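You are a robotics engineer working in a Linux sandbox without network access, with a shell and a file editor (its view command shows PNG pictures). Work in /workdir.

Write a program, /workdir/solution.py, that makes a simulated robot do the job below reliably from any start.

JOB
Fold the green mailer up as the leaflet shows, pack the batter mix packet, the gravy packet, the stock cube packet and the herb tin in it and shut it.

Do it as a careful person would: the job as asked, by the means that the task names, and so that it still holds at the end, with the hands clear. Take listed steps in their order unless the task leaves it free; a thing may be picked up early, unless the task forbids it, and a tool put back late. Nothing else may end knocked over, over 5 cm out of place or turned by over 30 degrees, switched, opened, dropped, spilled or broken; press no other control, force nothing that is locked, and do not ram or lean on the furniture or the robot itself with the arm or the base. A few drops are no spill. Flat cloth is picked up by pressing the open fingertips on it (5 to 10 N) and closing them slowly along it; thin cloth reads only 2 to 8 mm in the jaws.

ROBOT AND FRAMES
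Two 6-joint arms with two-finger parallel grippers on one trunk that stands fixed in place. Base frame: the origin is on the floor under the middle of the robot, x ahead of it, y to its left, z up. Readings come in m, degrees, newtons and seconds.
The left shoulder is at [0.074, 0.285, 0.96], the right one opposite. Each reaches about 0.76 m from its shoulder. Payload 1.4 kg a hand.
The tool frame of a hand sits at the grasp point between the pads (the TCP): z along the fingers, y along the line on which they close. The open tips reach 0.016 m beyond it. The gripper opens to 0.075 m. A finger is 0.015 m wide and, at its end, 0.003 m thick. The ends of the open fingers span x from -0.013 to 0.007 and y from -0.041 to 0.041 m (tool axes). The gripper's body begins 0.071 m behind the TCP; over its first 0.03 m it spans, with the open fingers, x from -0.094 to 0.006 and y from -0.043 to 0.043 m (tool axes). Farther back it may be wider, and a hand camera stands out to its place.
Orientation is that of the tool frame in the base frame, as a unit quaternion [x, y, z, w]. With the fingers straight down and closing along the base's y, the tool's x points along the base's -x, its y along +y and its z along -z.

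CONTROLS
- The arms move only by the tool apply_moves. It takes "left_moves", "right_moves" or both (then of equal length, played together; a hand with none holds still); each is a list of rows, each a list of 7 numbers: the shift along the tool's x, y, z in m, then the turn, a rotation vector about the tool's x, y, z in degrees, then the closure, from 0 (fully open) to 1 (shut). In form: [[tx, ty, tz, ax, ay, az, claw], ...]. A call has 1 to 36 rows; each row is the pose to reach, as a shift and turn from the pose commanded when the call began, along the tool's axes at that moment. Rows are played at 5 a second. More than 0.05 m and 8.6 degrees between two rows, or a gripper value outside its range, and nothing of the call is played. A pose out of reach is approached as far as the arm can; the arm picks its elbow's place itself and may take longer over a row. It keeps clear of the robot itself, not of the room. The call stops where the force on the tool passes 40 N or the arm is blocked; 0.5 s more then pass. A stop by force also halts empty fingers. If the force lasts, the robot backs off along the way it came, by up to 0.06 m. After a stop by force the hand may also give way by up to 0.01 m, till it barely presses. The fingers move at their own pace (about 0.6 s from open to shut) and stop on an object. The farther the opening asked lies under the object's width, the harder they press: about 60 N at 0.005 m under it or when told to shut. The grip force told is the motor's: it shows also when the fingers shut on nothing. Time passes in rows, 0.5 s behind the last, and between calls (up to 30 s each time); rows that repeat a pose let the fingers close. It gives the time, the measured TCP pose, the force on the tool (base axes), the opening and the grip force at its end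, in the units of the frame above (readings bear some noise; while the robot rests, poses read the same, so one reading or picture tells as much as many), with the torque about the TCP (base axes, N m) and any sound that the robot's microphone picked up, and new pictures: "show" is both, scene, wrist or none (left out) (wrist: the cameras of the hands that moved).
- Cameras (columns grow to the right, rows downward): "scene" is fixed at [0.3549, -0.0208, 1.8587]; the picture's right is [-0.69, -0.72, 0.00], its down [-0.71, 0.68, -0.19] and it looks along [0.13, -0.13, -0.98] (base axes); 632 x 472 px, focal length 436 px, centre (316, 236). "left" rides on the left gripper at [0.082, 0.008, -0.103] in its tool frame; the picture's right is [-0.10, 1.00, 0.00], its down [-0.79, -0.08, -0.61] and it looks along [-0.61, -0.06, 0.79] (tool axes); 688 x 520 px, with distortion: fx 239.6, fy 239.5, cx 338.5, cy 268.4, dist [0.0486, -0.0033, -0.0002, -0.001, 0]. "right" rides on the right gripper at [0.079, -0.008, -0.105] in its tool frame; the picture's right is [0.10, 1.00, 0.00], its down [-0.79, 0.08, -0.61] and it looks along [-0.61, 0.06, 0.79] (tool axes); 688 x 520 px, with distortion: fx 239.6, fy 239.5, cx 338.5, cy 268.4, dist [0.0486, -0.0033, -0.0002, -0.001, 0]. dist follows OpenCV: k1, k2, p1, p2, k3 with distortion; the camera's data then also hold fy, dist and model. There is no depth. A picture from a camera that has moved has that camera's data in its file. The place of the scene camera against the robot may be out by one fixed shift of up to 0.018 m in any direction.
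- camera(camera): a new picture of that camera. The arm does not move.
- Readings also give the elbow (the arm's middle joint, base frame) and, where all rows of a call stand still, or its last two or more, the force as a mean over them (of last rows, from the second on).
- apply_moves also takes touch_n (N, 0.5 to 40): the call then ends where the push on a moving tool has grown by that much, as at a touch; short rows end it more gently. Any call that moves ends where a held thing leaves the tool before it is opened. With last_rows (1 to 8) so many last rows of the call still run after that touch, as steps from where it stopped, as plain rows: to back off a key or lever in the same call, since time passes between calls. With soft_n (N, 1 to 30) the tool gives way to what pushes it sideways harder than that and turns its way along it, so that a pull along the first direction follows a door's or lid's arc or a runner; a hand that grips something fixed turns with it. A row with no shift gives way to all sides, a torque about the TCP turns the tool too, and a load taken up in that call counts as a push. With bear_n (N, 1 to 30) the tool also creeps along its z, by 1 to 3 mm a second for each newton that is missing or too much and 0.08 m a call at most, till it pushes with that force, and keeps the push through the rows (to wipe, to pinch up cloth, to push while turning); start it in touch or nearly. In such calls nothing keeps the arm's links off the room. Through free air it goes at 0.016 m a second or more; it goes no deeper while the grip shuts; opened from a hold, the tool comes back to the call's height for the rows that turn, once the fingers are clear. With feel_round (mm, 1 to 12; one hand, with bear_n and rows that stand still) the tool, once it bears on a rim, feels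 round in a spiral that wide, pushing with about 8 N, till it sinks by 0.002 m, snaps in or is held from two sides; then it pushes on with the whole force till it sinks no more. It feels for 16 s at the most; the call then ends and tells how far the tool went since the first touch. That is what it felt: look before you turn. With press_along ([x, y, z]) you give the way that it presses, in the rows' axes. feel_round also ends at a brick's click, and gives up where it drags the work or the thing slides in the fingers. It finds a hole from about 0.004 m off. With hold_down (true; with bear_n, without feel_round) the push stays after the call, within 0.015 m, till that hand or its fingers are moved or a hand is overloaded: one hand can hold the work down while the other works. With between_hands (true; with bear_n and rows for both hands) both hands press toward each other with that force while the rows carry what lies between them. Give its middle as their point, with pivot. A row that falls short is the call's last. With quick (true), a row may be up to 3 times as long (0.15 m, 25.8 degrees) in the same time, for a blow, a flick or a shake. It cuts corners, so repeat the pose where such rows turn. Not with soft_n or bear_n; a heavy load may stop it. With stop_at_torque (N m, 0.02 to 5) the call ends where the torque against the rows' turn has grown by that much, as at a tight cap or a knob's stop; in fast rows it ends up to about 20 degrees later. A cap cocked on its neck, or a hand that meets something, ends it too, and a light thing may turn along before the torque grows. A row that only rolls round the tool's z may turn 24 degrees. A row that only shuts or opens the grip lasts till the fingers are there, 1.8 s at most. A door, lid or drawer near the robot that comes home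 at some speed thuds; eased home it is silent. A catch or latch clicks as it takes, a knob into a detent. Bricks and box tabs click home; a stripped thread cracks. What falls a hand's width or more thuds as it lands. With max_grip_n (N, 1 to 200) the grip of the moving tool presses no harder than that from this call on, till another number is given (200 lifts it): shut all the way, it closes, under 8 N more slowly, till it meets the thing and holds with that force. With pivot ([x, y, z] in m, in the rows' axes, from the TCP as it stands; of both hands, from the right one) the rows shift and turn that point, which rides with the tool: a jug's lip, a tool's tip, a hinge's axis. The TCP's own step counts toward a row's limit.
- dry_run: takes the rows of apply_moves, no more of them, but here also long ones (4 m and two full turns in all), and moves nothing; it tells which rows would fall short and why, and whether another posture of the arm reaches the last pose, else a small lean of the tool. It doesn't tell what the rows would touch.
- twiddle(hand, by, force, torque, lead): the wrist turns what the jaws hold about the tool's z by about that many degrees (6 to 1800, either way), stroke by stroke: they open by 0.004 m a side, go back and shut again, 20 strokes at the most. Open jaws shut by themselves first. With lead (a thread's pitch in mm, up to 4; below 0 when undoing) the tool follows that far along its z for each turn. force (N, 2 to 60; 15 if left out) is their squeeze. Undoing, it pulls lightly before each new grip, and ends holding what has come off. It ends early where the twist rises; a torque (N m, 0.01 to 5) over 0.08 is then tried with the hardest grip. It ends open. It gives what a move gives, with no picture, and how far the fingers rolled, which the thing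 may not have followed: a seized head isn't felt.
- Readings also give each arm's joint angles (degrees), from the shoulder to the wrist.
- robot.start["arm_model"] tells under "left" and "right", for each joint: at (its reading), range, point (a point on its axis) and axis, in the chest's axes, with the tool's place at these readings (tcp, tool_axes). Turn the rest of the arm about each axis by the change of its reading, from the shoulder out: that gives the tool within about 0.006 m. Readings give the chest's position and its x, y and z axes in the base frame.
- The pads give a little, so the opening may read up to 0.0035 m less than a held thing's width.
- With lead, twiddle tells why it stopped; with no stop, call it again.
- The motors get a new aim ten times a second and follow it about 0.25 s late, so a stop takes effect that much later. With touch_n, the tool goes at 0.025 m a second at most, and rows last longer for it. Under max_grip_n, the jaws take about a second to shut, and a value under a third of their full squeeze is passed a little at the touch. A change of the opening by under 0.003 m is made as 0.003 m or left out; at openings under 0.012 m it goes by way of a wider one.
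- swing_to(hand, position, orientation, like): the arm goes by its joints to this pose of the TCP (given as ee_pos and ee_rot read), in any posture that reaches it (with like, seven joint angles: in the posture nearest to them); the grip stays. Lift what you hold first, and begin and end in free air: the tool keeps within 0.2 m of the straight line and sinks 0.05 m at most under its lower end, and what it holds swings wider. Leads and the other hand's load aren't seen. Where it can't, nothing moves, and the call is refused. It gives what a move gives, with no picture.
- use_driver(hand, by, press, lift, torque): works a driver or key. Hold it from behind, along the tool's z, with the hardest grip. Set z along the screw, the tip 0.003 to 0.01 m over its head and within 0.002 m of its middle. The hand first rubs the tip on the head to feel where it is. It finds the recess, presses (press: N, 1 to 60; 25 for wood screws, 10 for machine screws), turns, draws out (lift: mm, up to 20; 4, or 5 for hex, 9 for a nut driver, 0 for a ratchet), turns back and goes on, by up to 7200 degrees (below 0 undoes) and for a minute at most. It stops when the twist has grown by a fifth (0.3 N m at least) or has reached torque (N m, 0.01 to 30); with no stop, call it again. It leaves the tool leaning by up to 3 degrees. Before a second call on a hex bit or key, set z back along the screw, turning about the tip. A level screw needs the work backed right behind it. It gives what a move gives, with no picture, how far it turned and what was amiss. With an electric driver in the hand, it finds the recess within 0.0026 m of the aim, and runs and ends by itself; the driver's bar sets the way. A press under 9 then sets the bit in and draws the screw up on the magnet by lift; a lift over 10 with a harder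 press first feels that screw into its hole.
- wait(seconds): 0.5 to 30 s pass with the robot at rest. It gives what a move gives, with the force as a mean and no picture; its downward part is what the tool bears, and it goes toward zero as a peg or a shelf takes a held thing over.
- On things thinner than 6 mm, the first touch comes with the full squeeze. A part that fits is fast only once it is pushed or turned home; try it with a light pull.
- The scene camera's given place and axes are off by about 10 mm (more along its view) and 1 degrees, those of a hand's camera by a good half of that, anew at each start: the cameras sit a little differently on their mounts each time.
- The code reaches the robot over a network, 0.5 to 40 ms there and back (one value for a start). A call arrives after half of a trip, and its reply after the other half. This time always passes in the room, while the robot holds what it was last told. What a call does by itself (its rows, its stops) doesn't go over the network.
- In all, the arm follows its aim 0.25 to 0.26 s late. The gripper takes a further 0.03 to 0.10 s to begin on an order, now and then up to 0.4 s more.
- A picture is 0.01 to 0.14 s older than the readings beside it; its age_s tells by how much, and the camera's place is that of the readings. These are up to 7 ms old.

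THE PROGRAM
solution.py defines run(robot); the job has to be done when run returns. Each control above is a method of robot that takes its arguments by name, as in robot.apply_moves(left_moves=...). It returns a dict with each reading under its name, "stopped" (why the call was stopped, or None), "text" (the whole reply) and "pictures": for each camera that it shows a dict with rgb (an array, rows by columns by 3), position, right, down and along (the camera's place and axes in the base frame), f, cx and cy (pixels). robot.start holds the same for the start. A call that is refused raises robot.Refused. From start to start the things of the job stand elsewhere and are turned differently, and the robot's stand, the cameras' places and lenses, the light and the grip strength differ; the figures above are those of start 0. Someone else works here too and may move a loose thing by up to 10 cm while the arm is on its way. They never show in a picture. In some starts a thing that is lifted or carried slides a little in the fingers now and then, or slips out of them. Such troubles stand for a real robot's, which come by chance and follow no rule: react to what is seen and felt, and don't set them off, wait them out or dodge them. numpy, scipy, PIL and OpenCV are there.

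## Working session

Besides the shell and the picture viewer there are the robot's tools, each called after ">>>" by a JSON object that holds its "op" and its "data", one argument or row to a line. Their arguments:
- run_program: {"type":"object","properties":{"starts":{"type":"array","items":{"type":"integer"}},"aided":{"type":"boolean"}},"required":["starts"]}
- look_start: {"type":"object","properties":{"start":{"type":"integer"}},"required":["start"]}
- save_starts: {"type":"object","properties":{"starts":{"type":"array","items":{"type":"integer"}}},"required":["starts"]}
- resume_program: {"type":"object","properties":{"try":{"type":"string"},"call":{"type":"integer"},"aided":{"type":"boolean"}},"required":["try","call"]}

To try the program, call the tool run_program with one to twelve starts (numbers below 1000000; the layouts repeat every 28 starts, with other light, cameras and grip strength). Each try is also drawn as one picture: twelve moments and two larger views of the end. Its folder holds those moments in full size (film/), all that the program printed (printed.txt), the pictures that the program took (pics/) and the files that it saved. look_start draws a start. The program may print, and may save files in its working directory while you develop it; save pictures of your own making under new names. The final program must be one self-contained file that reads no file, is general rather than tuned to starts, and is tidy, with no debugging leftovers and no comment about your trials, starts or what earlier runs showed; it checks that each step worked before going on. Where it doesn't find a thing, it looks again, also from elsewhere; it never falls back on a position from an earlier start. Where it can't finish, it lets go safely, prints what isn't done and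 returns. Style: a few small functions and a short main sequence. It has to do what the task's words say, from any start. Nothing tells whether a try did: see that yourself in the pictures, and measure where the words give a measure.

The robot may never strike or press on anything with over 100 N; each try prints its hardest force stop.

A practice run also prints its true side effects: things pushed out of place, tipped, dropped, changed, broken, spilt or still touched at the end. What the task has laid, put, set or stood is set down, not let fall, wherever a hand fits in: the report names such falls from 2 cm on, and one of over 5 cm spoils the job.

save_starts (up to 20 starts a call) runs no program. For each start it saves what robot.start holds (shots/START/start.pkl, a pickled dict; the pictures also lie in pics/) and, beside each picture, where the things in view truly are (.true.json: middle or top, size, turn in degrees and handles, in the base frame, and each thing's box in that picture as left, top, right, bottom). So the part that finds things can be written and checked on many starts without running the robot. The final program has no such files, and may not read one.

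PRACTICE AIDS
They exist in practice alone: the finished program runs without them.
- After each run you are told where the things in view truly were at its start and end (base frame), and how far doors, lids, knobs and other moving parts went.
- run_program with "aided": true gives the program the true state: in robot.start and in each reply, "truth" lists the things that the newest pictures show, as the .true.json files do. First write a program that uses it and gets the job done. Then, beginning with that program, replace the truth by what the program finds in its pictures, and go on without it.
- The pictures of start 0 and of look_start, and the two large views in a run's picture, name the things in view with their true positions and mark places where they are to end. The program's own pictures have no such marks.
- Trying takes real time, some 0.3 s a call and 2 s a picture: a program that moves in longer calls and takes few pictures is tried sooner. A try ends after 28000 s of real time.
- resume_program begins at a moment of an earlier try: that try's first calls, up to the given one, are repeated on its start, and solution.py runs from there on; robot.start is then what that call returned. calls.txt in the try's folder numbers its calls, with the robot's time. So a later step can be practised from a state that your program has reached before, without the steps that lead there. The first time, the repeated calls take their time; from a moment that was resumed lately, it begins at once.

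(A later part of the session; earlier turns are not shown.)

```bash
cd /workdir; cat src/a_base.py src/d_rig.py
```

```text
"""Fold the green mailer, pack the three packets and the herb tin in it, and shut it.

A model of the mailer's panels is fitted to the pictures. The fit tells where the mailer
lies, how far each crease is folded, and how far the arms are off their readings. Each
step is planned from that fit, checked with new pictures, and repeated if it fell short.

Lengths are in mm, angles in degrees and forces in N. In the mailer's frame the origin
lies on the table under the middle of its floor, x points to its right wall and y to its lid.
"""
import re
from collections import Counter, namedtuple

import cv2
import numpy as np
from scipy.ndimage import map_coordinates
from scipy.optimize import least_squares
from scipy.spatial.distance import cdist
from scipy.spatial.transform import Rotation

TABLE = 740.0
SIDE = {'left': -1, 'right': 1}
OTHER = {'left': 'right', 'right': 'left'}


class Unfinished(Exception):
    """A step that can't be done."""


class Stopped(Exception):
    """A hand met something that it didn't expect."""


# ---------------------------------------------------------------- geometry

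def vec(*values):
    return np.array(values, float)


def unit(v):
    return v / (np.linalg.norm(v, axis=-1, keepdims=True) + 1e-12)


def cos(angle):
    return np.cos(np.radians(angle))


def sin(angle):
    return np.sin(np.radians(angle))


def atan(y, x):
    return np.degrees(np.arctan2(y, x))


def heading(angle):
    return vec(cos(angle), sin(angle), 0)


def turn(rotation_vector):
    return cv2.Rodrigues(np.radians(np.array(rotation_vector, float)))[0]


def turn_between(a, b):
    """The rotation vector, in a's axes, that takes orientation a to b."""
    return np.degrees(cv2.Rodrigues(a.T @ b)[0].ravel())


def rx(angle):
    return turn([angle, 0, 0])


def rz(angle):
    return turn([0, 0, angle])


def blend(a, b, share):
    return a @ turn(share * turn_between(a, b))


def box_distance(points, low, high):
    return np.linalg.norm(points - np.clip(points, low, high), axis=-1)


UP, LEVEL = vec(0, 0, 1), vec(1, 1, 0)
FINGERS_DOWN = np.diag([-1.0, 1, -1])


def lean(roll, toward=0, tilt=0):
    """Fingers down, their sloping side facing `roll`, their tips swung `toward` a heading."""
    return turn(np.cross(heading(toward), UP) * tilt) @ rz(roll) @ FINGERS_DOWN


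# ---------------------------------------------------------------- the arms' build

JOINT_LOW = vec(-148, -88, 2, -88, 2, -118)
JOINT_HIGH = vec(173, 118, 175, 88, 178, 118)
JOINT_ZERO = vec(0, 0, 90, 90, 90, 0)
JOINT_POINTS = vec((60, 0, 919.1), (80, 0, 960), (80, 0, 1224), (325, 0, 1284), (325, 0, 1210), (325, 0, 1174.7))
JOINT_STIFFNESS = vec(80, 80, 80, 10, 10, 10) * 1000 * np.pi / 180    # N mm a degree
FINGERTIP = vec(-3, 0, 16)
FULL_GAP = 75.0
TRUNK = vec((-70, -430, 830), (170, 430, 890))

Posture = namedtuple('Posture', 'tcp rot points axes')


def posture(hand, joints):
    """The tool's pose and the joints' axes in the base frame."""
    s = -SIDE[hand]
    shoulder = vec(0, 300 * s, 0)
    rest_axes = vec((0, 0, -s), (0, 1, 0), (0, 1, 0), (0, 1, 0), (s, 0, 0), (0, 0, s))
    rot, shift, points, axes = np.eye(3), shoulder, [], []
    for point, axis, angle in zip(JOINT_POINTS, rest_axes, joints - JOINT_ZERO):
        points.append(rot @ point + shift)
        axes.append(rot @ axis)
        rot = rot @ turn(axis * angle)
        shift = points[-1] - rot @ point
    return Posture(rot @ vec(281, 0, 1043.7) + shift, rot @ FINGERS_DOWN, np.array(points), np.array(axes))


def joints_for(hand, tcp, rot):
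    """The joint angles of a tool pose. Those of a pose out of reach lie outside their range."""
    s = -SIDE[hand]
    wrist = tcp + rot @ vec(-44, 0, -166.3) - vec(60, 300 * s, 960)
    azimuth = atan(wrist[1], wrist[0])
    m = rz(-azimuth) @ rot @ FINGERS_DOWN
    pitch, swing, roll = atan(m[0, 2], m[2, 2]), atan(-m[1, 2], np.hypot(m[1, 0], m[1, 1])), atan(m[1, 0], m[1, 1])
    out, up = np.hypot(*wrist[:2]) - 20 + 74 * sin(pitch), wrist[2] + 74 * cos(pitch)
    upper, fore = 264, np.hypot(245, 60)
    elbow = np.degrees(np.arccos(np.clip((out ** 2 + up ** 2 - upper ** 2 - fore ** 2) / (2 * upper * fore), -1, 1)))
    lift = atan(out, up) - atan(fore * sin(elbow), upper + fore * cos(elbow))
    bend = elbow + atan(60, 245) if elbow > 0 else upper + fore - np.hypot(out, up)
    return vec(-s * azimuth, lift, bend, pitch - lift - bend + 180, 90 + s * swing, s * roll)


def joint_room(joints):
    """How far the nearest joint is from its limit; a stretched elbow counts as one."""
    return min((joints - JOINT_LOW).min(), (JOINT_HIGH - joints).min(), joints[2] - 25)


def nearest_joints(hand, place, rot, point, errors):
    """Joint readings that bring a point of the tool to a place, giving up some lean if need be."""
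    true = joints_for(hand, place - rot @ point, rot)
    error = errors(true - errors(true))
    if joint_room(true - error) >= 3:
        return true - error

    def miss(joints):
        pose = posture(hand, joints + error)
        return np.r_[pose.tcp + pose.rot @ point - place, 0.3 * turn_between(pose.rot, rot)]

    low, high = JOINT_LOW + vec(3, 3, 26, 3, 3, 3), JOINT_HIGH - 3
    return least_squares(miss, np.clip(true - error, low + 1, high - 1), bounds=(low, high), max_nfev=30).x


def weight_torques(hand, joints):
    """What the arm's own weight loads each joint with, in N m."""
    pose = posture(hand, joints)
    p = pose.points
    links = ((1.2, (p[1] + p[2]) / 2), (1.0, (p[2] + p[3]) / 2), (0.45, p[4]), (0.4, p[5]),
             (0.6, pose.tcp + pose.rot @ vec(-40, 0, -110)))
    levers = np.cross(pose.axes, UP)
    torques = np.zeros(6)
    for carried_by, (mass, middle) in enumerate(links, 2):
        torques[:carried_by] += mass * 9.81e-3 * np.sum((middle - p) * levers, axis=1)[:carried_by]
    return torques


def arm_balls(hand, joints, gap):
    """Middles and radii of balls that fill the arm. The last three are its camera and bracket."""
    pose = posture(hand, joints)
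    p = pose.points
    limbs = [*np.linspace(p[1], p[2], 6), *np.linspace(p[2], p[3], 6)[1:], p[4] + 30 * -SIDE[hand] * pose.axes[4]]
    tool = [(-44, 0, z, 38) for z in (-165, -135)]
    tool += [(x, y, -90, 26) for x in (-72, -44, -16) for y in (-28, 28)]
    for s in (-1, 1):
        tool += [(x, s * (gap / 2 + y), z, r) for x, y, z, r in
                 ((-3, 1, 11, 6), (-6, 1, 0, 9), (-11, 1, -14, 13), (-10, 4, -34, 16), (-28, 4, -36, 16),
                  (-12, 8, -58, 18), (-44, 8, -60, 18))]
    tool = np.array(tool + [(25, 0, -112, 16), (52, 0, -118, 16), (86, 0, -112, 28)])
    middles = np.r_[limbs, pose.tcp + tool[:, :3] @ pose.rot.T]
    return middles, np.r_[np.full(len(limbs), 46), tool[:, 3]]


# ---------------------------------------------------------------- moving the arms

Aim = namedtuple('Aim', 'place rot gap force', defaults=[None] * 4)
NO_FORCE = vec(0, 0, 0)
WATCHING = {'left': Aim(vec(-170, -10, 170), lean(150, 10, 35), 0),
            'right': Aim(vec(200, -40, 150), lean(160, 170, 30), 0)}


def between(a, b, share):
    return Aim(a.place + share * (b.place - a.place), blend(a.rot, b.rot, share),
               a.gap + share * (b.gap - a.gap), a.force + share * (b.force - a.force))


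def shifted(aim, shift):
    return aim._replace(place=aim.place + shift)


def rows_needed(a, b, step, turn_step, force_step):
    return int(1 + 0.999 * max(np.linalg.norm(b.place - a.place) / step,
                               np.linalg.norm(turn_between(a.rot, b.rot)) / turn_step,
                               np.linalg.norm(b.force - a.force) / force_step))


def in_rows(starts, paths, *limits):
    """Cut the arms' paths into equally many rows. What an aim leaves out stays as it was."""
    rows = [starts]
    for k in range(max(map(len, paths.values()))):
        last = rows[-1]
        aims = {arm: Aim(*(old if new is None else np.array(new, float)
                           for old, new in zip(last[arm], path[min(k, len(path) - 1)])))
                for arm, path in paths.items()}
        count = max(rows_needed(last[arm], aims[arm], *limits) for arm in aims)
        rows += [{arm: between(last[arm], aims[arm], (n + 1) / count) for arm in aims} for n in range(count)]
    return rows[1:]


class Arm:
    """Leads a point of the tool through aims in the mailer's frame. An aim's force is what the point should exert."""

    def __init__(self, rig, hand):
        self.rig, self.hand, self.side, self.post = rig, hand, SIDE[hand], WATCHING[hand]
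        self.point, self.gap, self.adrift = FINGERTIP, min(self.opening(), FULL_GAP), False
        self.start_afresh()

    def start_afresh(self):
        self.joints = self.reading()
        self.told = Aim(*read_pose(self.rig.reply, self.hand), self.gap, NO_FORCE)
        self.force, self.trend, self.trim, self.anchor = NO_FORCE, np.zeros(6), np.zeros(6), None

    @property
    def other(self):
        return self.rig.arms[OTHER[self.hand]]

    def mirrored(self, x, y, z):
        """A place on this arm's side of the mailer."""
        return vec(self.side * x, y, z)

    def reading(self):
        return read_joints(self.rig.reply, self.hand)

    def opening(self):
        return self.rig.reply[self.hand + '_finger_gap'] * 1000

    def is_pressing(self):
        return self.force.any()

    def errors(self, joints):
        return self.rig.tracker.joint_errors(self.hand, joints)

    def aim_at(self, joints):
        pose, axes = posture(self.hand, joints + self.errors(joints)), self.rig.axes()
        return Aim(self.rig.from_base(pose.tcp + pose.rot @ self.point), axes.T @ pose.rot, self.gap, self.force @ axes)

    def aim(self):
        return self.aim_at(self.joints)

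    def felt_place(self):
        return self.aim_at(self.reading()).place

    def from_shoulder(self, place):
        """How far off a place is, and in which direction."""
        away = place - self.rig.from_base(vec(60, -300 * self.side, 0))
        return np.hypot(*away[:2]), atan(away[1], away[0])

    def plain_joints(self, aim):
        return joints_for(self.hand, self.rig.to_base(aim.place - aim.rot @ self.point), self.rig.axes() @ aim.rot)

    def joints_at(self, aim):
        return nearest_joints(self.hand, self.rig.to_base(aim.place), self.rig.axes() @ aim.rot, self.point, self.errors)

    def lead_with(self, across=0.0):
        """Lead the middle between the fingertips from now on, or a point that far toward one of them."""
        self.point = FINGERTIP + vec(0, across, 0)

    def levers(self):
        pose = posture(self.hand, self.joints)
        return np.cross(pose.axes, pose.tcp + pose.rot @ self.point - pose.points)

    def order(self, aim):
        """The pose to ask for, so that the soft, sticky joints bring the point to the aim."""
        joints = self.joints_at(aim)
        self.trend = np.clip(self.trend + np.clip((joints - self.joints) / 0.3, -1, 1), -1, 1)
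        self.joints, self.gap, self.force = joints, aim.gap, self.rig.axes() @ aim.force
        return self.exerting(self.force)

    def exerting(self, force):
        friction = vec(0.35, 0.5 + 0.09 * abs(weight_torques(self.hand, self.joints)[1]), 0.6, 0.7, 0.65, 0.6)
        asked = self.joints + friction * self.trend + self.levers() @ force / JOINT_STIFFNESS + self.trim
        return Aim(*posture(self.hand, np.clip(asked, JOINT_LOW, JOINT_HIGH))[:2], self.gap, NO_FORCE)

    def hold_fast(self):
        """Keep the mailer here, against the other hand's pushes, till this hand is moved."""
        self.anchor = read_pose(self.rig.reply, self.hand)[0]

    def resist_drift(self):
        drift = (read_pose(self.rig.reply, self.hand)[0] - self.anchor) * LEVEL
        self.force = np.clip(self.force - 0.2 * (drift - np.clip(drift, -1, 1)), vec(-8, -8, -30), 8)

    def catch_up(self, most):
        """Ask for more where a joint trails, up to what makes a force of `most`."""
        limit = most * np.linalg.norm(self.levers(), axis=1) / JOINT_STIFFNESS + 0.7
        self.trim = np.clip(self.trim + 0.7 * (self.joints - self.reading()), -limit, limit)

    def row(self, order):
        shift = (order.place - self.told.place) @ self.told.rot / 1000
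        return np.r_[shift, turn_between(self.told.rot, order.rot), np.clip(1 - order.gap / FULL_GAP, 0, 1)].tolist()

    def move(self, *aims, **options):
        self.rig.move({self: aims}, **options)

    def grip(self, gap, force=None, rows=6):
        """Move the fingers alone."""
        self.gap = gap
        self.rig.play([{self: self.told._replace(gap=gap)}] * rows, force)

    def stay(self):
        """Tell the arm to stay where it is, so that it is known again what it was last told."""
        read = [self.rig.reply[self.hand + name] for name in ('_ee_pos', '_ee_rot', '_joint angles')]
        try:
            self.rig.robot.swing_to(hand=self.hand, position=read[0], orientation=read[1], like=read[2])
            self.adrift = False
        except self.rig.robot.Refused:
            self.adrift = True

    def crowding(self, aims, with_others=True):
        """A measure of how near the arm comes to its limits, the table and the trunk, the mailer and the other arm."""
        shape, total = self.rig.tracker.shape(), 0
        others, other_radii = arm_balls(self.other.hand, self.other.joints, self.other.gap)
        for aim in aims:
            joints = self.plain_joints(aim)
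            middles, radii = arm_balls(self.hand, joints, aim.gap)
            distances = [middles[:, 2] - TABLE - 25, box_distance(middles, *TRUNK)]
            if with_others:
                distances += [shape.distance(middles), np.min(cdist(middles, others) - other_radii, axis=1)]
            room = np.min(distances - radii, axis=1)
            total += np.sum(np.maximum(25 - room, 0) ** 2) + np.clip(5 - joint_room(joints), 0, 20) ** 2
        return total

    def route(self, places, goal):
        """Aims through the places, the tool turning on the way as its joints would."""
        way = np.cumsum([0, *np.linalg.norm(np.diff(places, axis=0), axis=1) + 1])
        change = self.joints_at(goal) - self.joints
        shares = np.union1d(np.linspace(0, 1, int(2 + max(way[-1] / 35, abs(change).max() / 12))), way / way[-1])
        return [Aim(vec(*(np.interp(share * way[-1], way, column) for column in np.transpose(places))),
                    self.aim_at(self.joints + share * change).rot, goal.gap if share > 0.3 else self.gap, NO_FORCE)
                for share in shares[1:]]

    def travel(self, goal):
        """Go through free air by the roomiest of a few ways."""
        start, end = self.aim().place, goal.place
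        aside = self.mirrored(max(230, *self.side * vec(start[0], end[0])), -30, max(140, (start[2] + end[2]) / 2))
        ways = [[], [aside], [start + 60 * UP, aside], [aside, end + 60 * UP]]
        for height in max(start[2], end[2]) + vec(0, 40, 90):
            ways.append([vec(*start[:2], height), vec(*end[:2], height)])
        routes = [self.route([start, *way, end], goal) for way in ways]
        touched = self.rig.touched
        self.move(*min(routes, key=lambda aims: self.crowding(aims) + 10 * len(aims)), step=40, turn_step=7.5, hold=2)
        self.rig.touched = touched

    def approach(self, goal):
        """Go near the work, and take a closer look from there."""
        self.travel(goal)
        self.rig.glance(self.hand)

    def withdraw(self, gap=None, shift=75 * UP):
        """Ease off, let go, and draw back."""
        self.move(Aim(force=NO_FORCE), force_step=6, hold=2)
        if gap:
            self.grip(gap, rows=3)
        self.move(shifted(self.aim(), shift), hold=0)

    def stand_back(self, rise=0):
        self.lead_with()
        self.travel(shifted(self.post, rise * UP))
        if self.adrift:
            self.stay()
            self.start_afresh()


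class Rig:
    """The robot, and what it knows of the mailer."""

    def __init__(self, robot):
        self.robot, self.reply = robot, robot.start
        self.tracker, self.touched, self.unsure = Tracker(), False, []
        self.spot, self.listening_to, self.clicks, self.set_in = None, None, Counter(), {}
        self.arms = {hand: Arm(self, hand) for hand in SIDE}
        self.left, self.right = self.arms.values()

    def axes(self):
        return rz(self.tracker.frame()[1])

    def to_base(self, place):
        return self.tracker.frame()[0] + place @ self.axes().T

    def from_base(self, place):
        return (place - self.tracker.frame()[0]) @ self.axes()

    def local(self, aim):
        """An aim in the base frame, with its height taken from the table, as one in the mailer's frame."""
        return aim._replace(place=self.from_base(aim.place + TABLE * UP), rot=self.axes().T @ aim.rot)

    def angle(self, crease):
        return self.tracker[crease][0]

    def shape(self, changes=()):
        """The mailer in its own frame, with some of its creases at other angles."""
        return Shape({**self.tracker.angles(), **dict(changes)})

    def view(self, camera):
        return View(camera, self.robot.camera(camera=camera)['pictures'][camera], self.reply)

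    def lens(self, view):
        eye, axes = self.tracker.lens(view)[0]
        return Lens(self.from_base(eye), self.axes().T @ axes)

    def expect(self, crease, angle):
        """Take a crease to be at this angle, till the next full look has tried the others too."""
        self.tracker.assume(crease, angle, 8)
        self.unsure.append(crease)

    def glance(self, hand):
        view = self.view(hand)
        if not self.tracker.update([view], [], self.touched):
            self.touched = True
            self.look()
        self.touched = False
        return view

    def look(self):
        """Fit the model to new pictures from the scene camera and from each hand that isn't pressing."""
        views = [self.view('scene')] + [self.view(hand) for hand, arm in self.arms.items() if not arm.is_pressing()]
        if not self.tracker.update(views, self.unsure, self.touched):
            raise Stopped("the pictures don't show the mailer as expected")
        self.touched, self.unsure = False, []
        return views

    def wait(self, seconds):
        self.note(self.robot.wait(seconds=seconds))

    def note(self, reply):
        self.reply = reply
        self.clicks[self.listening_to] += reply.get('heard', '').count('click')

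    def send(self, orders, grip):
        """Send rows of orders. Gives those that were left undone, and why."""
        paths = {arm: [row[arm] for row in orders] for arm in orders[0]}
        orders = in_rows({arm: arm.told for arm in paths}, paths, 48, 8.4, 1)
        while orders:
            moves = {arm.hand + '_moves': [arm.row(row[arm]) for row in orders[:36]] for arm in paths}
            self.note(self.robot.apply_moves(**moves, **{'max_grip_n': grip} if grip else {}))
            trouble = self.reply['stopped'] or ''.join(re.findall('out of reach.*', self.reply['text']))
            if trouble:
                rows = [*map(int, re.findall(r'row (\d+)', trouble)), len(orders)]
                return orders[min(rows) - 1:], trouble
            for arm in paths:
                arm.told = orders[:36][-1][arm]
            orders = orders[36:]
        return [], None

    def play(self, orders, grip=None):
        """Play rows of orders, going on after a passing hitch: card that gives in the jaws reads as a lost grip."""
        for _ in range(4):
            wanted = {arm: arm.told for arm in self.arms.values()}
            orders, trouble = self.send(orders, grip)
            if not trouble:
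                return
            if self.reply['stopped']:
                orders = [{**wanted, **row} for row in orders]
                self.left.adrift = self.right.adrift = True
            else:
                for arm in orders[0]:
                    arm.stay()
            for arm, order in orders[0].items():
                arm.told = Aim(*read_pose(self.reply, arm.hand), order.gap, NO_FORCE)
            if 'left the tool' not in trouble and 'out of reach' not in trouble:
                break
        for arm in orders[0]:
            arm.start_afresh()
        raise Stopped(trouble)

    def move(self, paths, step=25, turn_step=5, force_step=2, hold=1, track=0, most=4, keep=False, grip=None):
        """Lead the arms along their paths. With `track`, make up for their lag after every so many rows."""
        rows = in_rows({arm: arm.aim() for arm in paths}, paths, step, turn_step, force_step)
        rows += rows[-1:] * hold
        self.touched = True
        for arm in paths:
            arm.trim, arm.anchor = arm.trim * bool(track or keep), None
        holders = [arm for arm in self.arms.values() if arm.anchor is not None and not grip]
        for first in range(0, len(rows), track or len(rows)):
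            self.play([{**{arm: arm.order(aim) for arm, aim in row.items()},
                        **{arm: arm.exerting(arm.force - arm.other.force * LEVEL) for arm in holders}}
                       for row in rows[first:][:track or None]], grip)
            for arm in paths if track else ():
                arm.catch_up(most)
            for arm in holders:
                arm.resist_drift()
```

```bash
cd /workdir; cat src/e_fold.py
```

```text
# ---------------------------------------------------------------- finding and placing the mailer

SQUARE_ON = -90.0
BEST_SPOT = vec(385, 180, TABLE)
SURVEY = (
    {'left': ((340, 370, 130), (-90, -90, 15)), 'right': ((350, -60, 130), (90, 90, 15))},
    {'left': ((330, 300, 150), (0, 0, 20)), 'right': ((330, -10, 140), (20, 60, 30))},
    {'left': ((390, 280, 120), (80, -90, 40)), 'right': ((390, 20, 120), (-40, 80, 42))},
)


def until(rig, done, action, *arguments):
    """Do something, with more effort each time, till new pictures show that it is done.

    A hand that the action leaves pressing goes on holding the mailer.
    """
    for effort in range(5):
        if done():
            return
        try:
            action(rig, *arguments, effort)
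        except Stopped as stop:
            print(f'Stopped in {action.__name__}: {stop}')
            let_go(rig)
        look_it_over(rig)
    if not done():
        raise Unfinished(action.__name__.replace('_', ' ') + " didn't work")


def look_it_over(rig):
    """Look at the mailer and, if it doesn't show as expected, again from higher up and with its walls in doubt."""
    for rise in (0, 50, 100):
        try:
            for arm in rig.arms.values():
                if not arm.is_pressing():
                    arm.stand_back(rise)
            return rig.look()
        except Stopped:
            let_go(rig)
            rig.unsure += ['back', 'front']
    raise Unfinished("the mailer isn't to be seen")


def let_go(rig):
    for arm in rig.arms.values():
        if arm.is_pressing() or arm.crowding([arm.aim()]) > 200:
            arm.withdraw(min(arm.opening() + 27, FULL_GAP) * (arm.opening() > 1), 20 * UP - 70 * arm.aim().rot[:, 2])


def survey(rig):
    """Find the mailer, and look at it from several sides to learn the arms' errors."""
    rig.tracker.assume('place', [*BEST_SPOT[:2], SQUARE_ON], vec(20, 20, 5))
    rig.tracker.locate([View('scene', rig.reply['pictures']['scene'], rig.reply)], 260, 180)
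    views = []
    for poses in SURVEY:
        for hand, (place, leaning) in poses.items():
            rig.arms[hand].travel(rig.local(Aim(vec(*place), lean(*leaning), 0)))
        views += rig.look()
    rig.spot = free_spot(rig.tracker, views)


def free_spot(tracker, views):
    """A place for the flat mailer in good reach of both arms and clear of what isn't bare table."""
    grid = np.array([(x, y, TABLE) for x in range(310, 740, 8) for y in range(-110, 420, 8)])
    votes = np.zeros(len(grid))
    for view in views:
        lens = tracker.lens(view)[0]
        seen = view.shows(lens, tracker.balls(view), grid) & (tracker.shape().distance(grid) > 10)
        columns, rows = np.int32(view.pixels(lens, grid[seen])).T
        warmth = np.log(view.rgb[rows, columns] + 10.0) @ vec(1, 0, -1)
        if seen.any():
            votes[seen] += np.where(warmth < np.percentile(warmth, 65) - 0.22, 1, -1)
    taken = grid[votes > 0]
    spots = [BEST_SPOT + vec(x, y, 0) for x in range(-18, 1, 6) for y in range(0, 81, 8)]
    return min(spots, key=lambda spot: np.sum(Shape({}, spot, SQUARE_ON).distance(taken) < 28)
               + np.linalg.norm(spot - BEST_SPOT) / 6)


def lies_at(rig, spot):
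    origin, yaw = rig.tracker.frame()
    return np.linalg.norm(origin - spot) < 16 and cos(yaw - SQUARE_ON) > cos(5)


def toward(rig, spot, share):
    """The shift and turn that take the mailer a share of the way to a spot."""
    yaw = rig.tracker.frame()[1]
    return share * rig.from_base(spot), rz(share * atan(sin(SQUARE_ON - yaw), cos(SQUARE_ON - yaw)))


def reaching(arm, place):
    """Shut fingers at a place: upright near the shoulder, and leaning out farther from it."""
    distance, bearing = arm.from_shoulder(place)
    return Aim(place, lean(bearing, bearing, np.interp(distance, [420, 620], [0, 42])), 0)


def touch_down(rig, aims):
    """Lower the fingertips onto the table. Gives the heights at which the arms feel it."""
    rig.move({arm: [shifted(aim, 14 * UP)] for arm, aim in aims.items()})
    rig.move({arm: [aim, Aim(force=-1.5 * UP)] for arm, aim in aims.items()}, step=5, track=2, most=1)
    return {arm: arm.felt_place()[2] for arm in aims}


def slide_blank(rig, effort):
    """Catch the flat blank between two fingertips in opposite notches, and slide it to its spot."""
    def at(arm, diagonal, clear, height, share=0):
        shift, rot = toward(rig, rig.spot, share)
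        return reaching(arm, shift + arm.side * rot @ vec(166 + clear, diagonal * (64 + clear), 0) + height * UP)

    arms, whole_way = rig.arms.values(), np.linspace(0, 1, 7)
    diagonal = min((-1, 1), key=lambda d: sum(arm.crowding([at(arm, d, 15, 40, share) for share in whole_way], False)
                                              for arm in arms))
    for arm in arms:
        arm.travel(at(arm, diagonal, 20, 80))
    rig.look()
    table = touch_down(rig, {arm: at(arm, diagonal, 20, 0) for arm in arms})
    squeeze = (2 + 0.5 * effort) * vec(1, diagonal, 0)
    rig.move({arm: [at(arm, diagonal, 0, table[arm])._replace(force=-0.7 * UP), Aim(force=-0.9 * UP - arm.side * squeeze)]
              for arm in arms}, step=5, force_step=1, hold=0)
    rig.move({arm: [at(arm, diagonal, 0, table[arm], share) for share in whole_way] for arm in arms},
             step=8, track=3, most=2 + effort, hold=3)
    rig.move({arm: [at(arm, diagonal, 12, 4, 1)._replace(force=NO_FORCE)] for arm in arms}, step=8)
    rig.move({arm: [at(arm, diagonal, 15, 60, 1)] for arm in arms}, hold=0)
    rig.tracker.assume('place', [*rig.spot[:2], SQUARE_ON], vec(10, 10, 3))


def carry_mailer(rig, spot, effort):
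    def carrying(held):
        return [Aim(shift + rot @ held.place + 2 * UP, rot @ held.rot, 0, NO_FORCE)
                for shift, rot in (toward(rig, spot, share) for share in (0, 0.5, 1))]

    arm = min(rig.arms.values(), key=lambda arm: arm.crowding(carrying(on_front(arm, 40, 90)), False) // 300)
    arm.other.stand_back()
    grip_front(arm, 40, 3)
    arm.move(*carrying(arm.aim()), step=10, turn_step=3, track=2, most=7 + effort, hold=3)
    rig.tracker.assume('place', [*spot[:2], SQUARE_ON], vec(10, 10, 3))
    arm.withdraw(gap=30)


def bring_to(rig, spot):
    until(rig, lambda: lies_at(rig, spot), carry_mailer, spot)


# ---------------------------------------------------------------- holding the mailer

def press_on(arm, aim, force):
    """Set the fingertips down on the card and keep pressing."""
    arm.lead_with()
    arm.approach(shifted(aim, 40 * (UP - aim.rot[:, 2])))
    arm.move(Aim(aim.place + 10 * UP), step=15, track=3)
    arm.move(aim, Aim(force=-3 * UP), step=4, track=2, most=1.5)
    arm.move(Aim(force=-force * UP), force_step=4, hold=2, keep=True)


def on_front(arm, x, angle):
    inward = 90 + 90 * arm.side
    return Aim(Shape({'front': angle}).point('front', arm.side * x, -106.5), rx(90 - angle) @ lean(inward, inward, 31))


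def grip_front(arm, x, force):
    """Take the front wall by its top, hold it upright and press it down."""
    arm.lead_with()
    arm.approach(shifted(on_front(arm, x, arm.rig.angle('front')), 75 * UP)._replace(gap=38))
    arm.move(on_front(arm, x, arm.rig.angle('front')), step=15, track=3)
    arm.grip(0, 50)
    arm.move(on_front(arm, x, 89)._replace(force=-force * UP), force_step=3)


def hold_floor(rig, place, rot, gap=0):
    if not rig.right.is_pressing():
        press_on(rig.right, Aim(vec(*place, CARD), rot, gap), 19)


def tip_up(arm, pivot, angle):
    """Lift the gripped front wall, so that the mailer tips about a line across it. Gives the aim that sets it down."""
    held, line = arm.aim(), vec(0, pivot, 0)
    arm.move(Aim(force=NO_FORCE), Aim(line + rx(-angle) @ (held.place - line), rx(-angle) @ held.rot),
             step=12, force_step=5, track=4, hold=2)
    return held


# ---------------------------------------------------------------- the front and back walls

def expect_wall(rig, wall):
    """Folding a wall far over bends its ears back."""
    rig.expect(wall, 89)
    for hand in SIDE:
        rig.expect(f'{hand} {wall} ear', -28)


def hold_floor_for_front(rig):
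    hold_floor(rig, (22, 33), lean(105, 178, 42))


def lift_front_edge(rig, effort):
    """Press on the flat wall's edge and draw it up by friction, while the other hand holds against that."""
    def lifting(angle):
        push = np.interp(angle, [25, 45, 66], [18.5 + effort, 11, 8])
        return Aim(edge + 61.5 * vec(0, 1 - cos(angle), sin(angle)),
                   force=vec(0, push, np.interp(angle, [0, 12, 66], [0, 2, -4])))

    def with_counter(aims):
        return {arm: aims, rig.right: [Aim(force=holding - aim.force[1] * vec(0, 0.68, 0.05)) for aim in aims]}

    hold_floor_for_front(rig)
    arm, holding = rig.left, rig.right.aim().force
    arm.lead_with(-FULL_GAP / 2)
    arm.approach(Aim(vec(-30, -140, 70), lean(0, 90, 8), FULL_GAP))
    edge = vec(-30, -128, touch_down(rig, {arm: Aim(vec(-30, -140, 0))})[arm])
    rig.expect('front', 25)
    rig.move(with_counter([Aim(edge, force=vec(0, 3, -1.5)), lifting(0)]), step=4, hold=0)
    rig.move(with_counter([*map(lifting, np.linspace(6, 55, 8))]), step=4, force_step=3, hold=5)
    rig.move(with_counter([Aim(lifting(55).place - vec(0, 15, 20), force=NO_FORCE),
                           Aim(edge + vec(0, -18, 35), force=NO_FORCE)]), step=10, force_step=5, hold=0)
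    arm.move(Aim(edge + vec(0, -10, 80)), hold=0)


def raise_front(rig, effort):
    """Get a finger under the lifted edge and push the wall far past upright, as it springs back."""
    def at(angle, clear=0.0):
        rot = lean(0, 45, np.interp(angle, [45, 135], [6, 25]))
        if angle > 85:
            return Aim(vec(-30, -66.5 - 54 * cos(angle - 2), 1.5 + 54 * sin(angle - 2)), rot, FULL_GAP, NO_FORCE)
        edge = vec(-30, -67.5 - clear - 65 * cos(angle), 1.5 + 65 * sin(angle))
        return Aim(edge + 12 * rot[:, 2], rot, FULL_GAP, NO_FORCE)

    def pushing(angle):
        way = angle + np.interp(angle, [15, 70], [45, 0])
        return at(angle)._replace(force=np.interp(angle, [30, 60, 100, 150], [8, 4, 3, 6]) * vec(0, sin(way), cos(way)))

    until(rig, lambda: rig.angle('front') > 16, lift_front_edge)
    arm = rig.left
    hold_floor_for_front(rig)
    arm.lead_with(-FULL_GAP / 2)
    arm.approach(shifted(at(rig.angle('front'), 10), 55 * UP))
    start = min(rig.angle('front'), 85)
    arm.move(at(start, 10), step=12, track=3)
    arm.move(at(start)._replace(force=vec(0, 6, 0)), step=5)
    expect_wall(rig, 'front')
    arm.move(*map(pushing, np.linspace(start + 5, 151 + 2 * effort, 16)), step=10, track=2, most=5, hold=3)
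    rig.wait(3)
    arm.move(*map(at, (130, 100, 85, 70)), Aim(at(70, 5).place + 50 * UP), step=15, force_step=4, hold=0)
    rig.right.withdraw()


def pinch_up_wing(rig, effort):
    """Stand one finger behind the flat left wing's crease, and prise its edge up with the other."""
    def tipped(angle):
        return turn([0, angle, 0]) @ lean(90, 90, 20)

    arm, press, squeeze = rig.left, 16 + 2.5 * effort, 11 + 1.7 * effort
    arm.lead_with(FULL_GAP / 2)
    arm.approach(Aim(vec(-161, 208, 60), tipped(-2), FULL_GAP))
    touch_down(rig, {arm: Aim(vec(-161, 208, 0))})
    arm.lead_with(-20)
    arm.move(Aim(force=-press * UP), force_step=4)
    arm.grip(0, squeeze)
    arm.lead_with(-arm.opening() / 2)
    arm.move(Aim(force=vec(0.35 * squeeze, 0, -press)), Aim(rot=tipped(48)), turn_step=2.5)
    rig.expect('left wing', 20)
    arm.grip(FULL_GAP, rows=3)
    start = arm.aim().place
    arm.move(Aim(force=NO_FORCE), Aim(start + vec(-10, 0, 30), tipped(22)), Aim(start + 70 * UP, tipped(0)),
             force_step=5, hold=0)


def hold_floor_for_back(rig):
    hold_floor(rig, (40, -13), lean(130, 130, 32), 46)


def lift_lid(rig, effort):
    """Slip a finger under the lifted wing and swing the lid up once, so that it stays off the table."""
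    def at(angle):
        bearing = np.interp(angle, [10, 50], [40, 15])
        return Aim(vec(-105, 66.5 + 145 * cos(angle), 3 + 145 * sin(angle)), lean(90 + bearing, bearing, 64))

    until(rig, lambda: rig.angle('left wing') > 14, pinch_up_wing)
    arm, rot = rig.left, at(0).rot
    hold_floor_for_back(rig)
    arm.lead_with(-np.sign(rot[2, 1]) * FULL_GAP / 2)
    arm.approach(Aim(vec(-165, 170, 70), rot, FULL_GAP))
    arm.move(Aim(vec(-165, 170, 22)))
    arm.move(Aim(vec(-160, 175, 4)), step=5, track=2, most=2)
    arm.move(Aim(vec(-108, 212, 4)), step=8, track=3, most=2)
    rig.expect('back', 25)
    arm.move(*map(at, range(6, 67 + 6 * effort, 6)), step=16, track=3)
    rig.wait(3)
    arm.move(at(50), at(35), at(20), Aim(at(20).place + vec(-80, -20, 0)), hold=0)


def raise_back(rig, effort):
    """Reach under the lid and push it over toward the front wall, then press the back wall itself down."""
    def at(angle, x=-78, lever=120, press=0):
        bearing = np.interp(angle, [20, 60, 120], [25, 10, 0])
        return Aim(vec(x, 66.5 + lever * cos(angle), 3 + lever * sin(angle)),
                   lean(90 + bearing, bearing, np.interp(angle, [90, 130, 145], [58, 48, 28])), 0,
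                   press * vec(0, 0.1, -1))

    def swing(start, end, **options):
        arm.move(*(at(angle, lever=np.interp(angle, [20, 65, 134], [120, 145, 105]))
                   for angle in np.linspace(start, end, 9)[1:]), **options)

    bring_to(rig, rig.spot)
    until(rig, lambda: rig.angle('back') > 16, lift_lid)
    arm, start = rig.left, max(rig.angle('back') - 17, 8)
    hold_floor_for_back(rig)
    arm.approach(shifted(at(start, -180), 35 * UP))
    arm.move(at(start, -175), at(start), step=8, track=3)
    rig.expect('back', 60)
    swing(start, 103, step=18, track=3, hold=12)
    swing(103, 45)
    rig.right.withdraw()
    hold_floor(rig, (160, -25), lean(100, 180, 34))
    swing(45, 134, step=18, track=3)
    expect_wall(rig, 'back')
    arm.move(at(137, -55, 82, 3), at(140, -35, 56, 6), at(151 + 2 * effort, -35, 54, 11),
             step=8, turn_step=6, track=2, most=5, hold=3)
    rig.wait(3)
    arm.move(at(130, -45, 60), at(100, -60, 80), at(75, -78, 100), Aim(at(72, -190).place + 20 * UP, lean(115, 25, 50)),
             force_step=4, hold=0)
    rig.right.withdraw()


# ---------------------------------------------------------------- ears and wings

FLAPS = {   # where a finger pushes each flap, how far, and how the tool leans at first and at last
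    'left front ear': ((-149, -90.5), 154, lean(170, 0, 10), lean(170, 0, 10)),
    'right front ear': ((149, -90.5), 154, lean(180, 180, 30), lean(180, 180, 30)),
    'left back ear': ((-149, 88), 154, lean(110, 15, 42), lean(160, 90, 40)),
    'right back ear': ((149, 88), 163, lean(90, 180, 42), lean(48, 115, 39)),
    'left wing': ((-136, 195), 157, lean(110, 15, 38), lean(140, 80, 42)),
    'right wing': ((136, 195), 162, lean(90, 180, 42), lean(55, 115, 42)),
}
EARS, FOLDED_IN = ('back ear', 'front ear'), 83


def fold_flap(arm, name, effort):
    """Push a flap round its crease, far enough to spring back to a right angle."""
    rig, (spot, farthest, first_lean, last_lean) = arm.rig, FLAPS[name]

    def at(angle, clear=5):
        giving = {'lid': np.interp(angle, [0, 25, 90, 155], [0, 6, 0, -18])} if 'wing' in name else {}
        shape = rig.shape({name: angle, **giving})
        place, crease = shape.point(name, *spot, -clear), shape.hinges[CREASES.index(name)][1]
        return Aim(place + crease * max(24 - place[2], 0) / crease[2],
                   blend(first_lean, last_lean, np.clip((angle - 25) / 115, 0, 1)), 0)

    start = rig.angle(name)
    behind = shifted(at(start), -34 * rig.shape({name: max(start - 8, 0)}).inward(name) * LEVEL)
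    arm.approach(shifted(behind, -70 * first_lean[:, 2]))
    arm.move(behind, step=20, track=2, hold=0)
    rig.expect(name, 90)
    arm.move(*map(at, np.linspace(start - 4, farthest + 3 * effort, 12)), step=13, turn_step=8, track=2, hold=2)
    rig.wait(3)
    arm.move(*map(at, range(133, 84, -16)), step=20, turn_step=8, hold=0)
    arm.move(shifted(arm.aim(), 25 * UP - 55 * arm.aim().rot[:, 2]), hold=0)


def fold_flaps(rig, arm, names, effort):
    let_go(rig)
    grip_front(arm.other, 80 if arm.side > 0 else 72, 9)
    arm.other.hold_fast()
    rig.unsure += {arm.other.hand + ' front ear'} - rig.tracker.locked
    for name in names:
        if rig.angle(name) < FOLDED_IN:
            fold_flap(arm, name, effort)
    arm.other.withdraw(gap=30)


def fold_in(rig, arm, flaps):
    names = [f'{arm.hand} {flap}' for flap in flaps]
    until(rig, lambda: min(map(rig.angle, names)) >= FOLDED_IN, fold_flaps, arm, names)


def fold_on_both_sides(rig, flaps):
    for arm in (rig.right, rig.left):
        bring_to(rig, rig.spot)
        fold_in(rig, arm, flaps)


# ---------------------------------------------------------------- the side walls

WALL_LEAN = 24


def wing_is_clear(arm):
    return arm.rig.shape().point(arm.hand + ' wing', arm.side * 140, 167)[1] > 66


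def flatten_wing(rig, arm, effort):
    """Bend a wing back out of the side wall's way."""
    rot = {'left': lean(160, 75, 40), 'right': lean(48, 115, 40)}[arm.hand]
    hold_for_side(arm)
    arm.approach(Aim(arm.mirrored(150, 0, 165), rot, 0))
    rig.expect(arm.hand + ' wing', 0)
    arm.move(Aim(arm.mirrored(138, 30, 148)), Aim(arm.mirrored(138, 100 + 7 * effort, 148)), step=12, track=3)
    rig.wait(2)
    arm.move(Aim(arm.mirrored(140, 40, 150)), Aim(arm.mirrored(170, 0, 165)), hold=0)


def set_back(rig, arm, effort):
    """Push the lid by its wing till the back wall is just short of upright: its ears lie down, its wing keeps clear."""
    def at(angle, clear):
        place = rig.shape({'back': angle}).point(arm.hand + ' wing', arm.side * 121, 194, 2 - way * (14.5 + clear))
        return Aim(place, lean(90, 90 + 80 * arm.side, 42), 0)

    start, way = rig.angle('back'), 1 if wing_is_clear(arm) else -1
    hold_for_side(arm)
    arm.approach(shifted(at(start, 13), arm.mirrored(70, -10, 25)))
    arm.move(at(start, 13), step=15, track=3)
    rig.expect('back', 86)
    arm.move(at(86 + way * (1 + 2 * effort), 0), step=8, track=2, hold=3)
    arm.move(at(86, 10), shifted(at(86, 10), arm.mirrored(80, 0, 15)), hold=0)


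def hold_for_side(arm):
    if not arm.other.is_pressing():
        grip_front(arm.other, 45, 14)
    arm.other.hold_fast()


SIDE_ROLLING = (   # the angles of the outer wall, top and inner wall; the jaws' tilt and gap; the force
    (30, 10, 8, 42, 0, 2), (45, 12, 9, 33, 0, 2), (60, 14, 9, 27, 15, 2.5), (75, 15, 10, 24, 30, 2.5),
    (90, 18, 10, 25, 42, 4), (90, 35, 10, 24, 54, 5), (90, 52, 10, 24, 59, 4), (90, 70, 10, 20, 64, 4),
    (90, 86, 10, 18, 66, 4), (90, 100, 10, 15, 66, 4), (90, 100, 25, 12, 63, 3), (90, 96, 42, 8, 58, 3),
    (90, 92, 60, 4, 46, 3))
SIDE_ROLLING_AGAIN = ((70, 65, 55, 33, 68, 2), (90, 85, 55, 16, 62, 3), (90, 100, 58, 8, 55, 3), (90, 92, 62, 4, 46, 3))


def pushing_side(arm, outer, top, inner, tilt, gap=0, force=0):
    """The jaws across a side wall, one finger pushing on its inner wall, the hand leaning clear of the lid."""
    shape, panel = Shape(side_folded(arm.hand, outer, top, inner)), arm.hand + ' inner'
    rot = rx(np.interp(outer, [30, 75], [0, WALL_LEAN])) @ lean(90, 90 + 90 * arm.side, tilt)
    place = shape.point(panel, arm.side * 222, np.interp(outer, [30, 75], [-35, -12]), -2)
    return Aim(place - arm.side * gap / 2 * rot[:, 1], rot, gap, force * shape.inward(panel))


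def expect_side(arm, *angles):
    for crease, angle in side_folded(arm.hand, *angles).items():
        arm.rig.tracker.assume(crease, angle, 4)
    arm.rig.unsure.append(arm.hand + ' outer')


def crease_side(rig, arm, effort):
    """Tip the mailer to get a finger under its flat side, and raise that part of the way."""
    under = pushing_side(arm, 4.5, 0, 0, 50)
    fold_in(rig, arm, EARS)
    hold_for_side(arm)
    arm.approach(shifted(under, arm.mirrored(45, 0, 55)))
    arm.move(shifted(under, arm.mirrored(40, 0, 2)), step=15, track=3)
    held = tip_up(arm.other, 66.5, 19 + 2 * effort)
    arm.move(shifted(under, arm.mirrored(-4 * effort, 0, 0)), step=10, track=3, most=2)
    expect_side(arm, 38, 1, 1)
    rig.move({arm: [pushing_side(arm, 10, 4, 3, 50, 0, 2)], arm.other: [Aim(*held[:2]), held]}, step=8, force_step=4)
    arm.move(*(pushing_side(arm, *row) for row in SIDE_ROLLING[:4]), step=10, turn_step=8, track=3, hold=4)
    arm.move(pushing_side(arm, 45, 0, 0, 35), Aim(arm.mirrored(250, -30, 85)), Aim(arm.mirrored(250, -30, 130)),
             step=20, turn_step=8, force_step=4, hold=0)


def roll_side(rig, arm):
    """Push the side up by its inner wall and, if nothing is in its way, bend that over the ears between the jaws."""
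    outer, top, inner = map(rig.angle, side_folded(arm.hand, 0, 0, 0))
    if top + inner < 40:
        rows, away = [(np.clip(outer - 14, 4.5, 28), 0, 0, 44), *SIDE_ROLLING], arm.mirrored(40, 0, 5)
    else:
        rows, away = [(outer - 5, top, inner, 45, FULL_GAP), *SIDE_ROLLING_AGAIN], arm.mirrored(30, 0, 30)
    path, rising = [pushing_side(arm, *row) for row in rows], sum(row[0] < 80 for row in rows)
    arm.approach(shifted(path[0], away + arm.mirrored(15, 0, 50)))
    arm.move(shifted(path[0], away), grip=15, hold=0)
    arm.move(*path[:rising], step=10, turn_step=8, track=2, hold=0)
    if np.linalg.norm(arm.felt_place() - arm.aim().place) > 16:
        arm.move(*path[rising - 2::-1], shifted(path[0], away), hold=0)
        return False
    expect_side(arm, 50, 55, 50)
    arm.move(*path[rising:], step=10, turn_step=8, track=2, hold=0)
    return True


def astride_wall(arm, height, tilt, gap):
    return Aim(arm.mirrored(103, -10, height), rx(WALL_LEAN) @ lean(90, 90 + 90 * arm.side, tilt), gap, NO_FORCE)


def squeeze_side(arm):
    """Squeeze the doubled wall, rocking the jaws to ease its tabs over the floor. Tells whether it stays closed."""
    arm.move(astride_wall(arm, 28, -4, 32), step=4)
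    for squeeze in (25, 25, 35, 45) if arm.felt_place()[2] < 48 else ():
        arm.grip(0, squeeze, rows=4)
        arm.move(astride_wall(arm, 30, 11, 0), astride_wall(arm, 30, -8, 0), turn_step=2.5, hold=2)
        arm.grip(arm.opening() + 7, rows=3)
        arm.move(astride_wall(arm, 36, -1, arm.gap), step=10, track=2)
        arm.grip(0, 8)
        if arm.opening() < 11.5:
            return arm.opening() > 6.5
    return False


def press_side_home(rig, arm):
    top = Aim(arm.mirrored(102, -5, 70), lean(180, 90 + 90 * arm.side, 20), 38)
    press_on(arm, top, 16)
    arm.withdraw()


def fold_side(rig, arm, effort):
    rig.listening_to = arm.hand
    if rig.angle(arm.hand + ' outer') > 82:
        return press_side_home(rig, arm)
    until(rig, lambda: rig.angle(arm.hand + ' wing') < 7, flatten_wing, arm)
    until(rig, lambda: rig.shape().point(arm.hand + ' inner', arm.side * 243, 0)[2] > 45, crease_side, arm)
    until(rig, lambda: rig.angle('back') > 83 and wing_is_clear(arm), set_back, arm)
    hold_for_side(arm)
    if roll_side(rig, arm) and squeeze_side(arm):
        expect_side(arm, 90, 81, 98)
        if rig.clicks[arm.hand] < 2:
            arm.move(astride_wall(arm, 16, -5, 0), astride_wall(arm, 30, -1, 0), step=2)
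        arm.withdraw(gap=38)
    else:
        arm.withdraw(FULL_GAP, arm.mirrored(50, 0, 75))


def side_is_home(rig, hand):
    return rig.angle(hand + ' outer') > 82 and rig.clicks[hand] >= 2


def fold_side_walls(rig):
    for arm in (rig.right, rig.left):
        bring_to(rig, rig.spot)
        until(rig, lambda: side_is_home(rig, arm.hand), fold_side, arm)
        rig.tracker.lock({**side_folded(arm.hand, 90, 81, 98), arm.hand + ' front ear': 90, arm.hand + ' back ear': 90})
        let_go(rig)
        look_it_over(rig)


# ---------------------------------------------------------------- the tuck flap and the lid

OVER_LID = lean(180, 0, 15)
WATCHING_LID = Aim(vec(230, -62, 150), lean(210, 210, 30), 0)


def hold_right_wall(rig):
    """Press on the right wall's narrow top, and feel whether the fingertips stay on it."""
    arm = rig.right
    for x in (101.5, 97.5, 105.5, 93.5):
        press_on(arm, Aim(vec(x, 25, 68), lean(90, 175, 38), 0), 8)
        if arm.felt_place()[2] > 58:
            arm.move(Aim(force=-18 * UP), force_step=4, hold=2, keep=True)
            if arm.felt_place()[2] > 50:
                return
        arm.withdraw()
    raise Stopped('the fingertips slip off the right wall')


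def crease_tuck(rig, effort):
    """Take the tuck flap by its faces and twist it forward."""
    def at(angle, gap=0, press=4):
        lid = np.interp(angle, [40, 80], [0, -6])
        shape = Shape({'back': 90, 'lid': lid, 'tuck': angle - lid})
        return Aim(shape.point('tuck', 10, 274.7), rx(angle) @ OVER_LID, gap, -press * UP)

    arm = rig.left
    hold_right_wall(rig)
    astride = at(8, 52, 0)
    arm.approach(shifted(astride, vec(-140, 0, 45)))
    arm.move(Aim(astride.place + vec(-70, 0, 15)), astride, step=16, track=3)
    arm.grip(0, 40)
    rig.expect('tuck', 46)
    arm.move(*map(at, np.linspace(18, 80 + 3 * effort, 6)), step=12, turn_step=6, track=3, hold=3)
    rig.wait(2)
    arm.move(at(55, 0, 0), turn_step=8, force_step=4)
    arm.withdraw(30, -65 * arm.aim().rot[:, 2])
    rig.right.withdraw()


def swing_lid_shut(rig, effort):
    """Fold the tuck flap under with one finger, carry the lid down with both in the jaws, and press it home."""
    def folding(angle, force=0.0, clear=3):
        shape = Shape({'back': 90, 'lid': np.interp(angle, [50, 85, 140], [resting, lid + 3, lid]), 'tuck': angle})
        place = shape.point('tuck', 25, np.interp(angle, [50, 90], [292, 298.7]), -clear) + rx(slant) @ vec(0, 32, 0)
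        return Aim(place, rx(slant) @ OVER_LID, 64, force * (shape.inward('tuck') - UP / 3))

    def carrying(angle, tilt, gap, force, inward=0):
        shape = Shape({'back': 90.5, 'lid': angle})
        return Aim(shape.point('lid', 25, 224.7, -2) - rx(tilt) @ vec(0, gap / 2, 0), rx(tilt) @ OVER_LID, gap,
                   force * shape.inward('lid') - inward * rx(angle) @ UP)

    until(rig, lambda: rig.angle('tuck') > 35, crease_tuck)
    arm, start, resting = rig.left, rig.angle('tuck'), rig.angle('back') + rig.angle('lid') - 90
    if resting > 66 and resting + start > 165:
        press_on(arm, Aim(rig.shape().point('lid', 0, 245, -2), OVER_LID, 0), 18)
        return arm.withdraw()
    lid = np.clip(resting - 8, 0, 45)
    slant = max(5, lid - 12)
    hold_right_wall(rig)
    arm.approach(shifted(folding(start, 0, 22), 15 * UP))
    arm.move(folding(start, 0, 22), folding(start), step=10, track=3)
    rig.expect('lid', 35)
    rig.expect('tuck', 85)
    arm.move(*(folding(angle, np.interp(angle, [55, 90], [0, 5])) for angle in np.linspace(start + 20, 140, 6)),
             step=8, track=2)
    arm.move(carrying(lid + 2, slant, 38, 2, 5), step=4, hold=0, grip=40)
    arm.move(*(carrying(angle, max(slant, angle - 28), 38, 3.5, 3) for angle in np.linspace(lid + 10, 62, 7)),
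             step=12, hold=0)
    arm.move(carrying(74, 40, 38, 4, 2), carrying(78, 20, 40, 4), carrying(81, 0, 44, 4), carrying(83, -8, 60, 4),
             step=4, hold=0)
    arm.move(carrying(88, -4, 75, 6), carrying(90, 0, 75, 12), step=5, force_step=3, hold=3)
    if arm.felt_place()[2] < 72:
        rig.tracker.assume('lid', 90, 1)
    arm.withdraw(shift=140 * UP)
    rig.right.withdraw()


def shut_lid(rig):
    rig.right.post = WATCHING_LID
    until(rig, lambda: rig.angle('back') + rig.angle('lid') > 170, swing_lid_shut)
```

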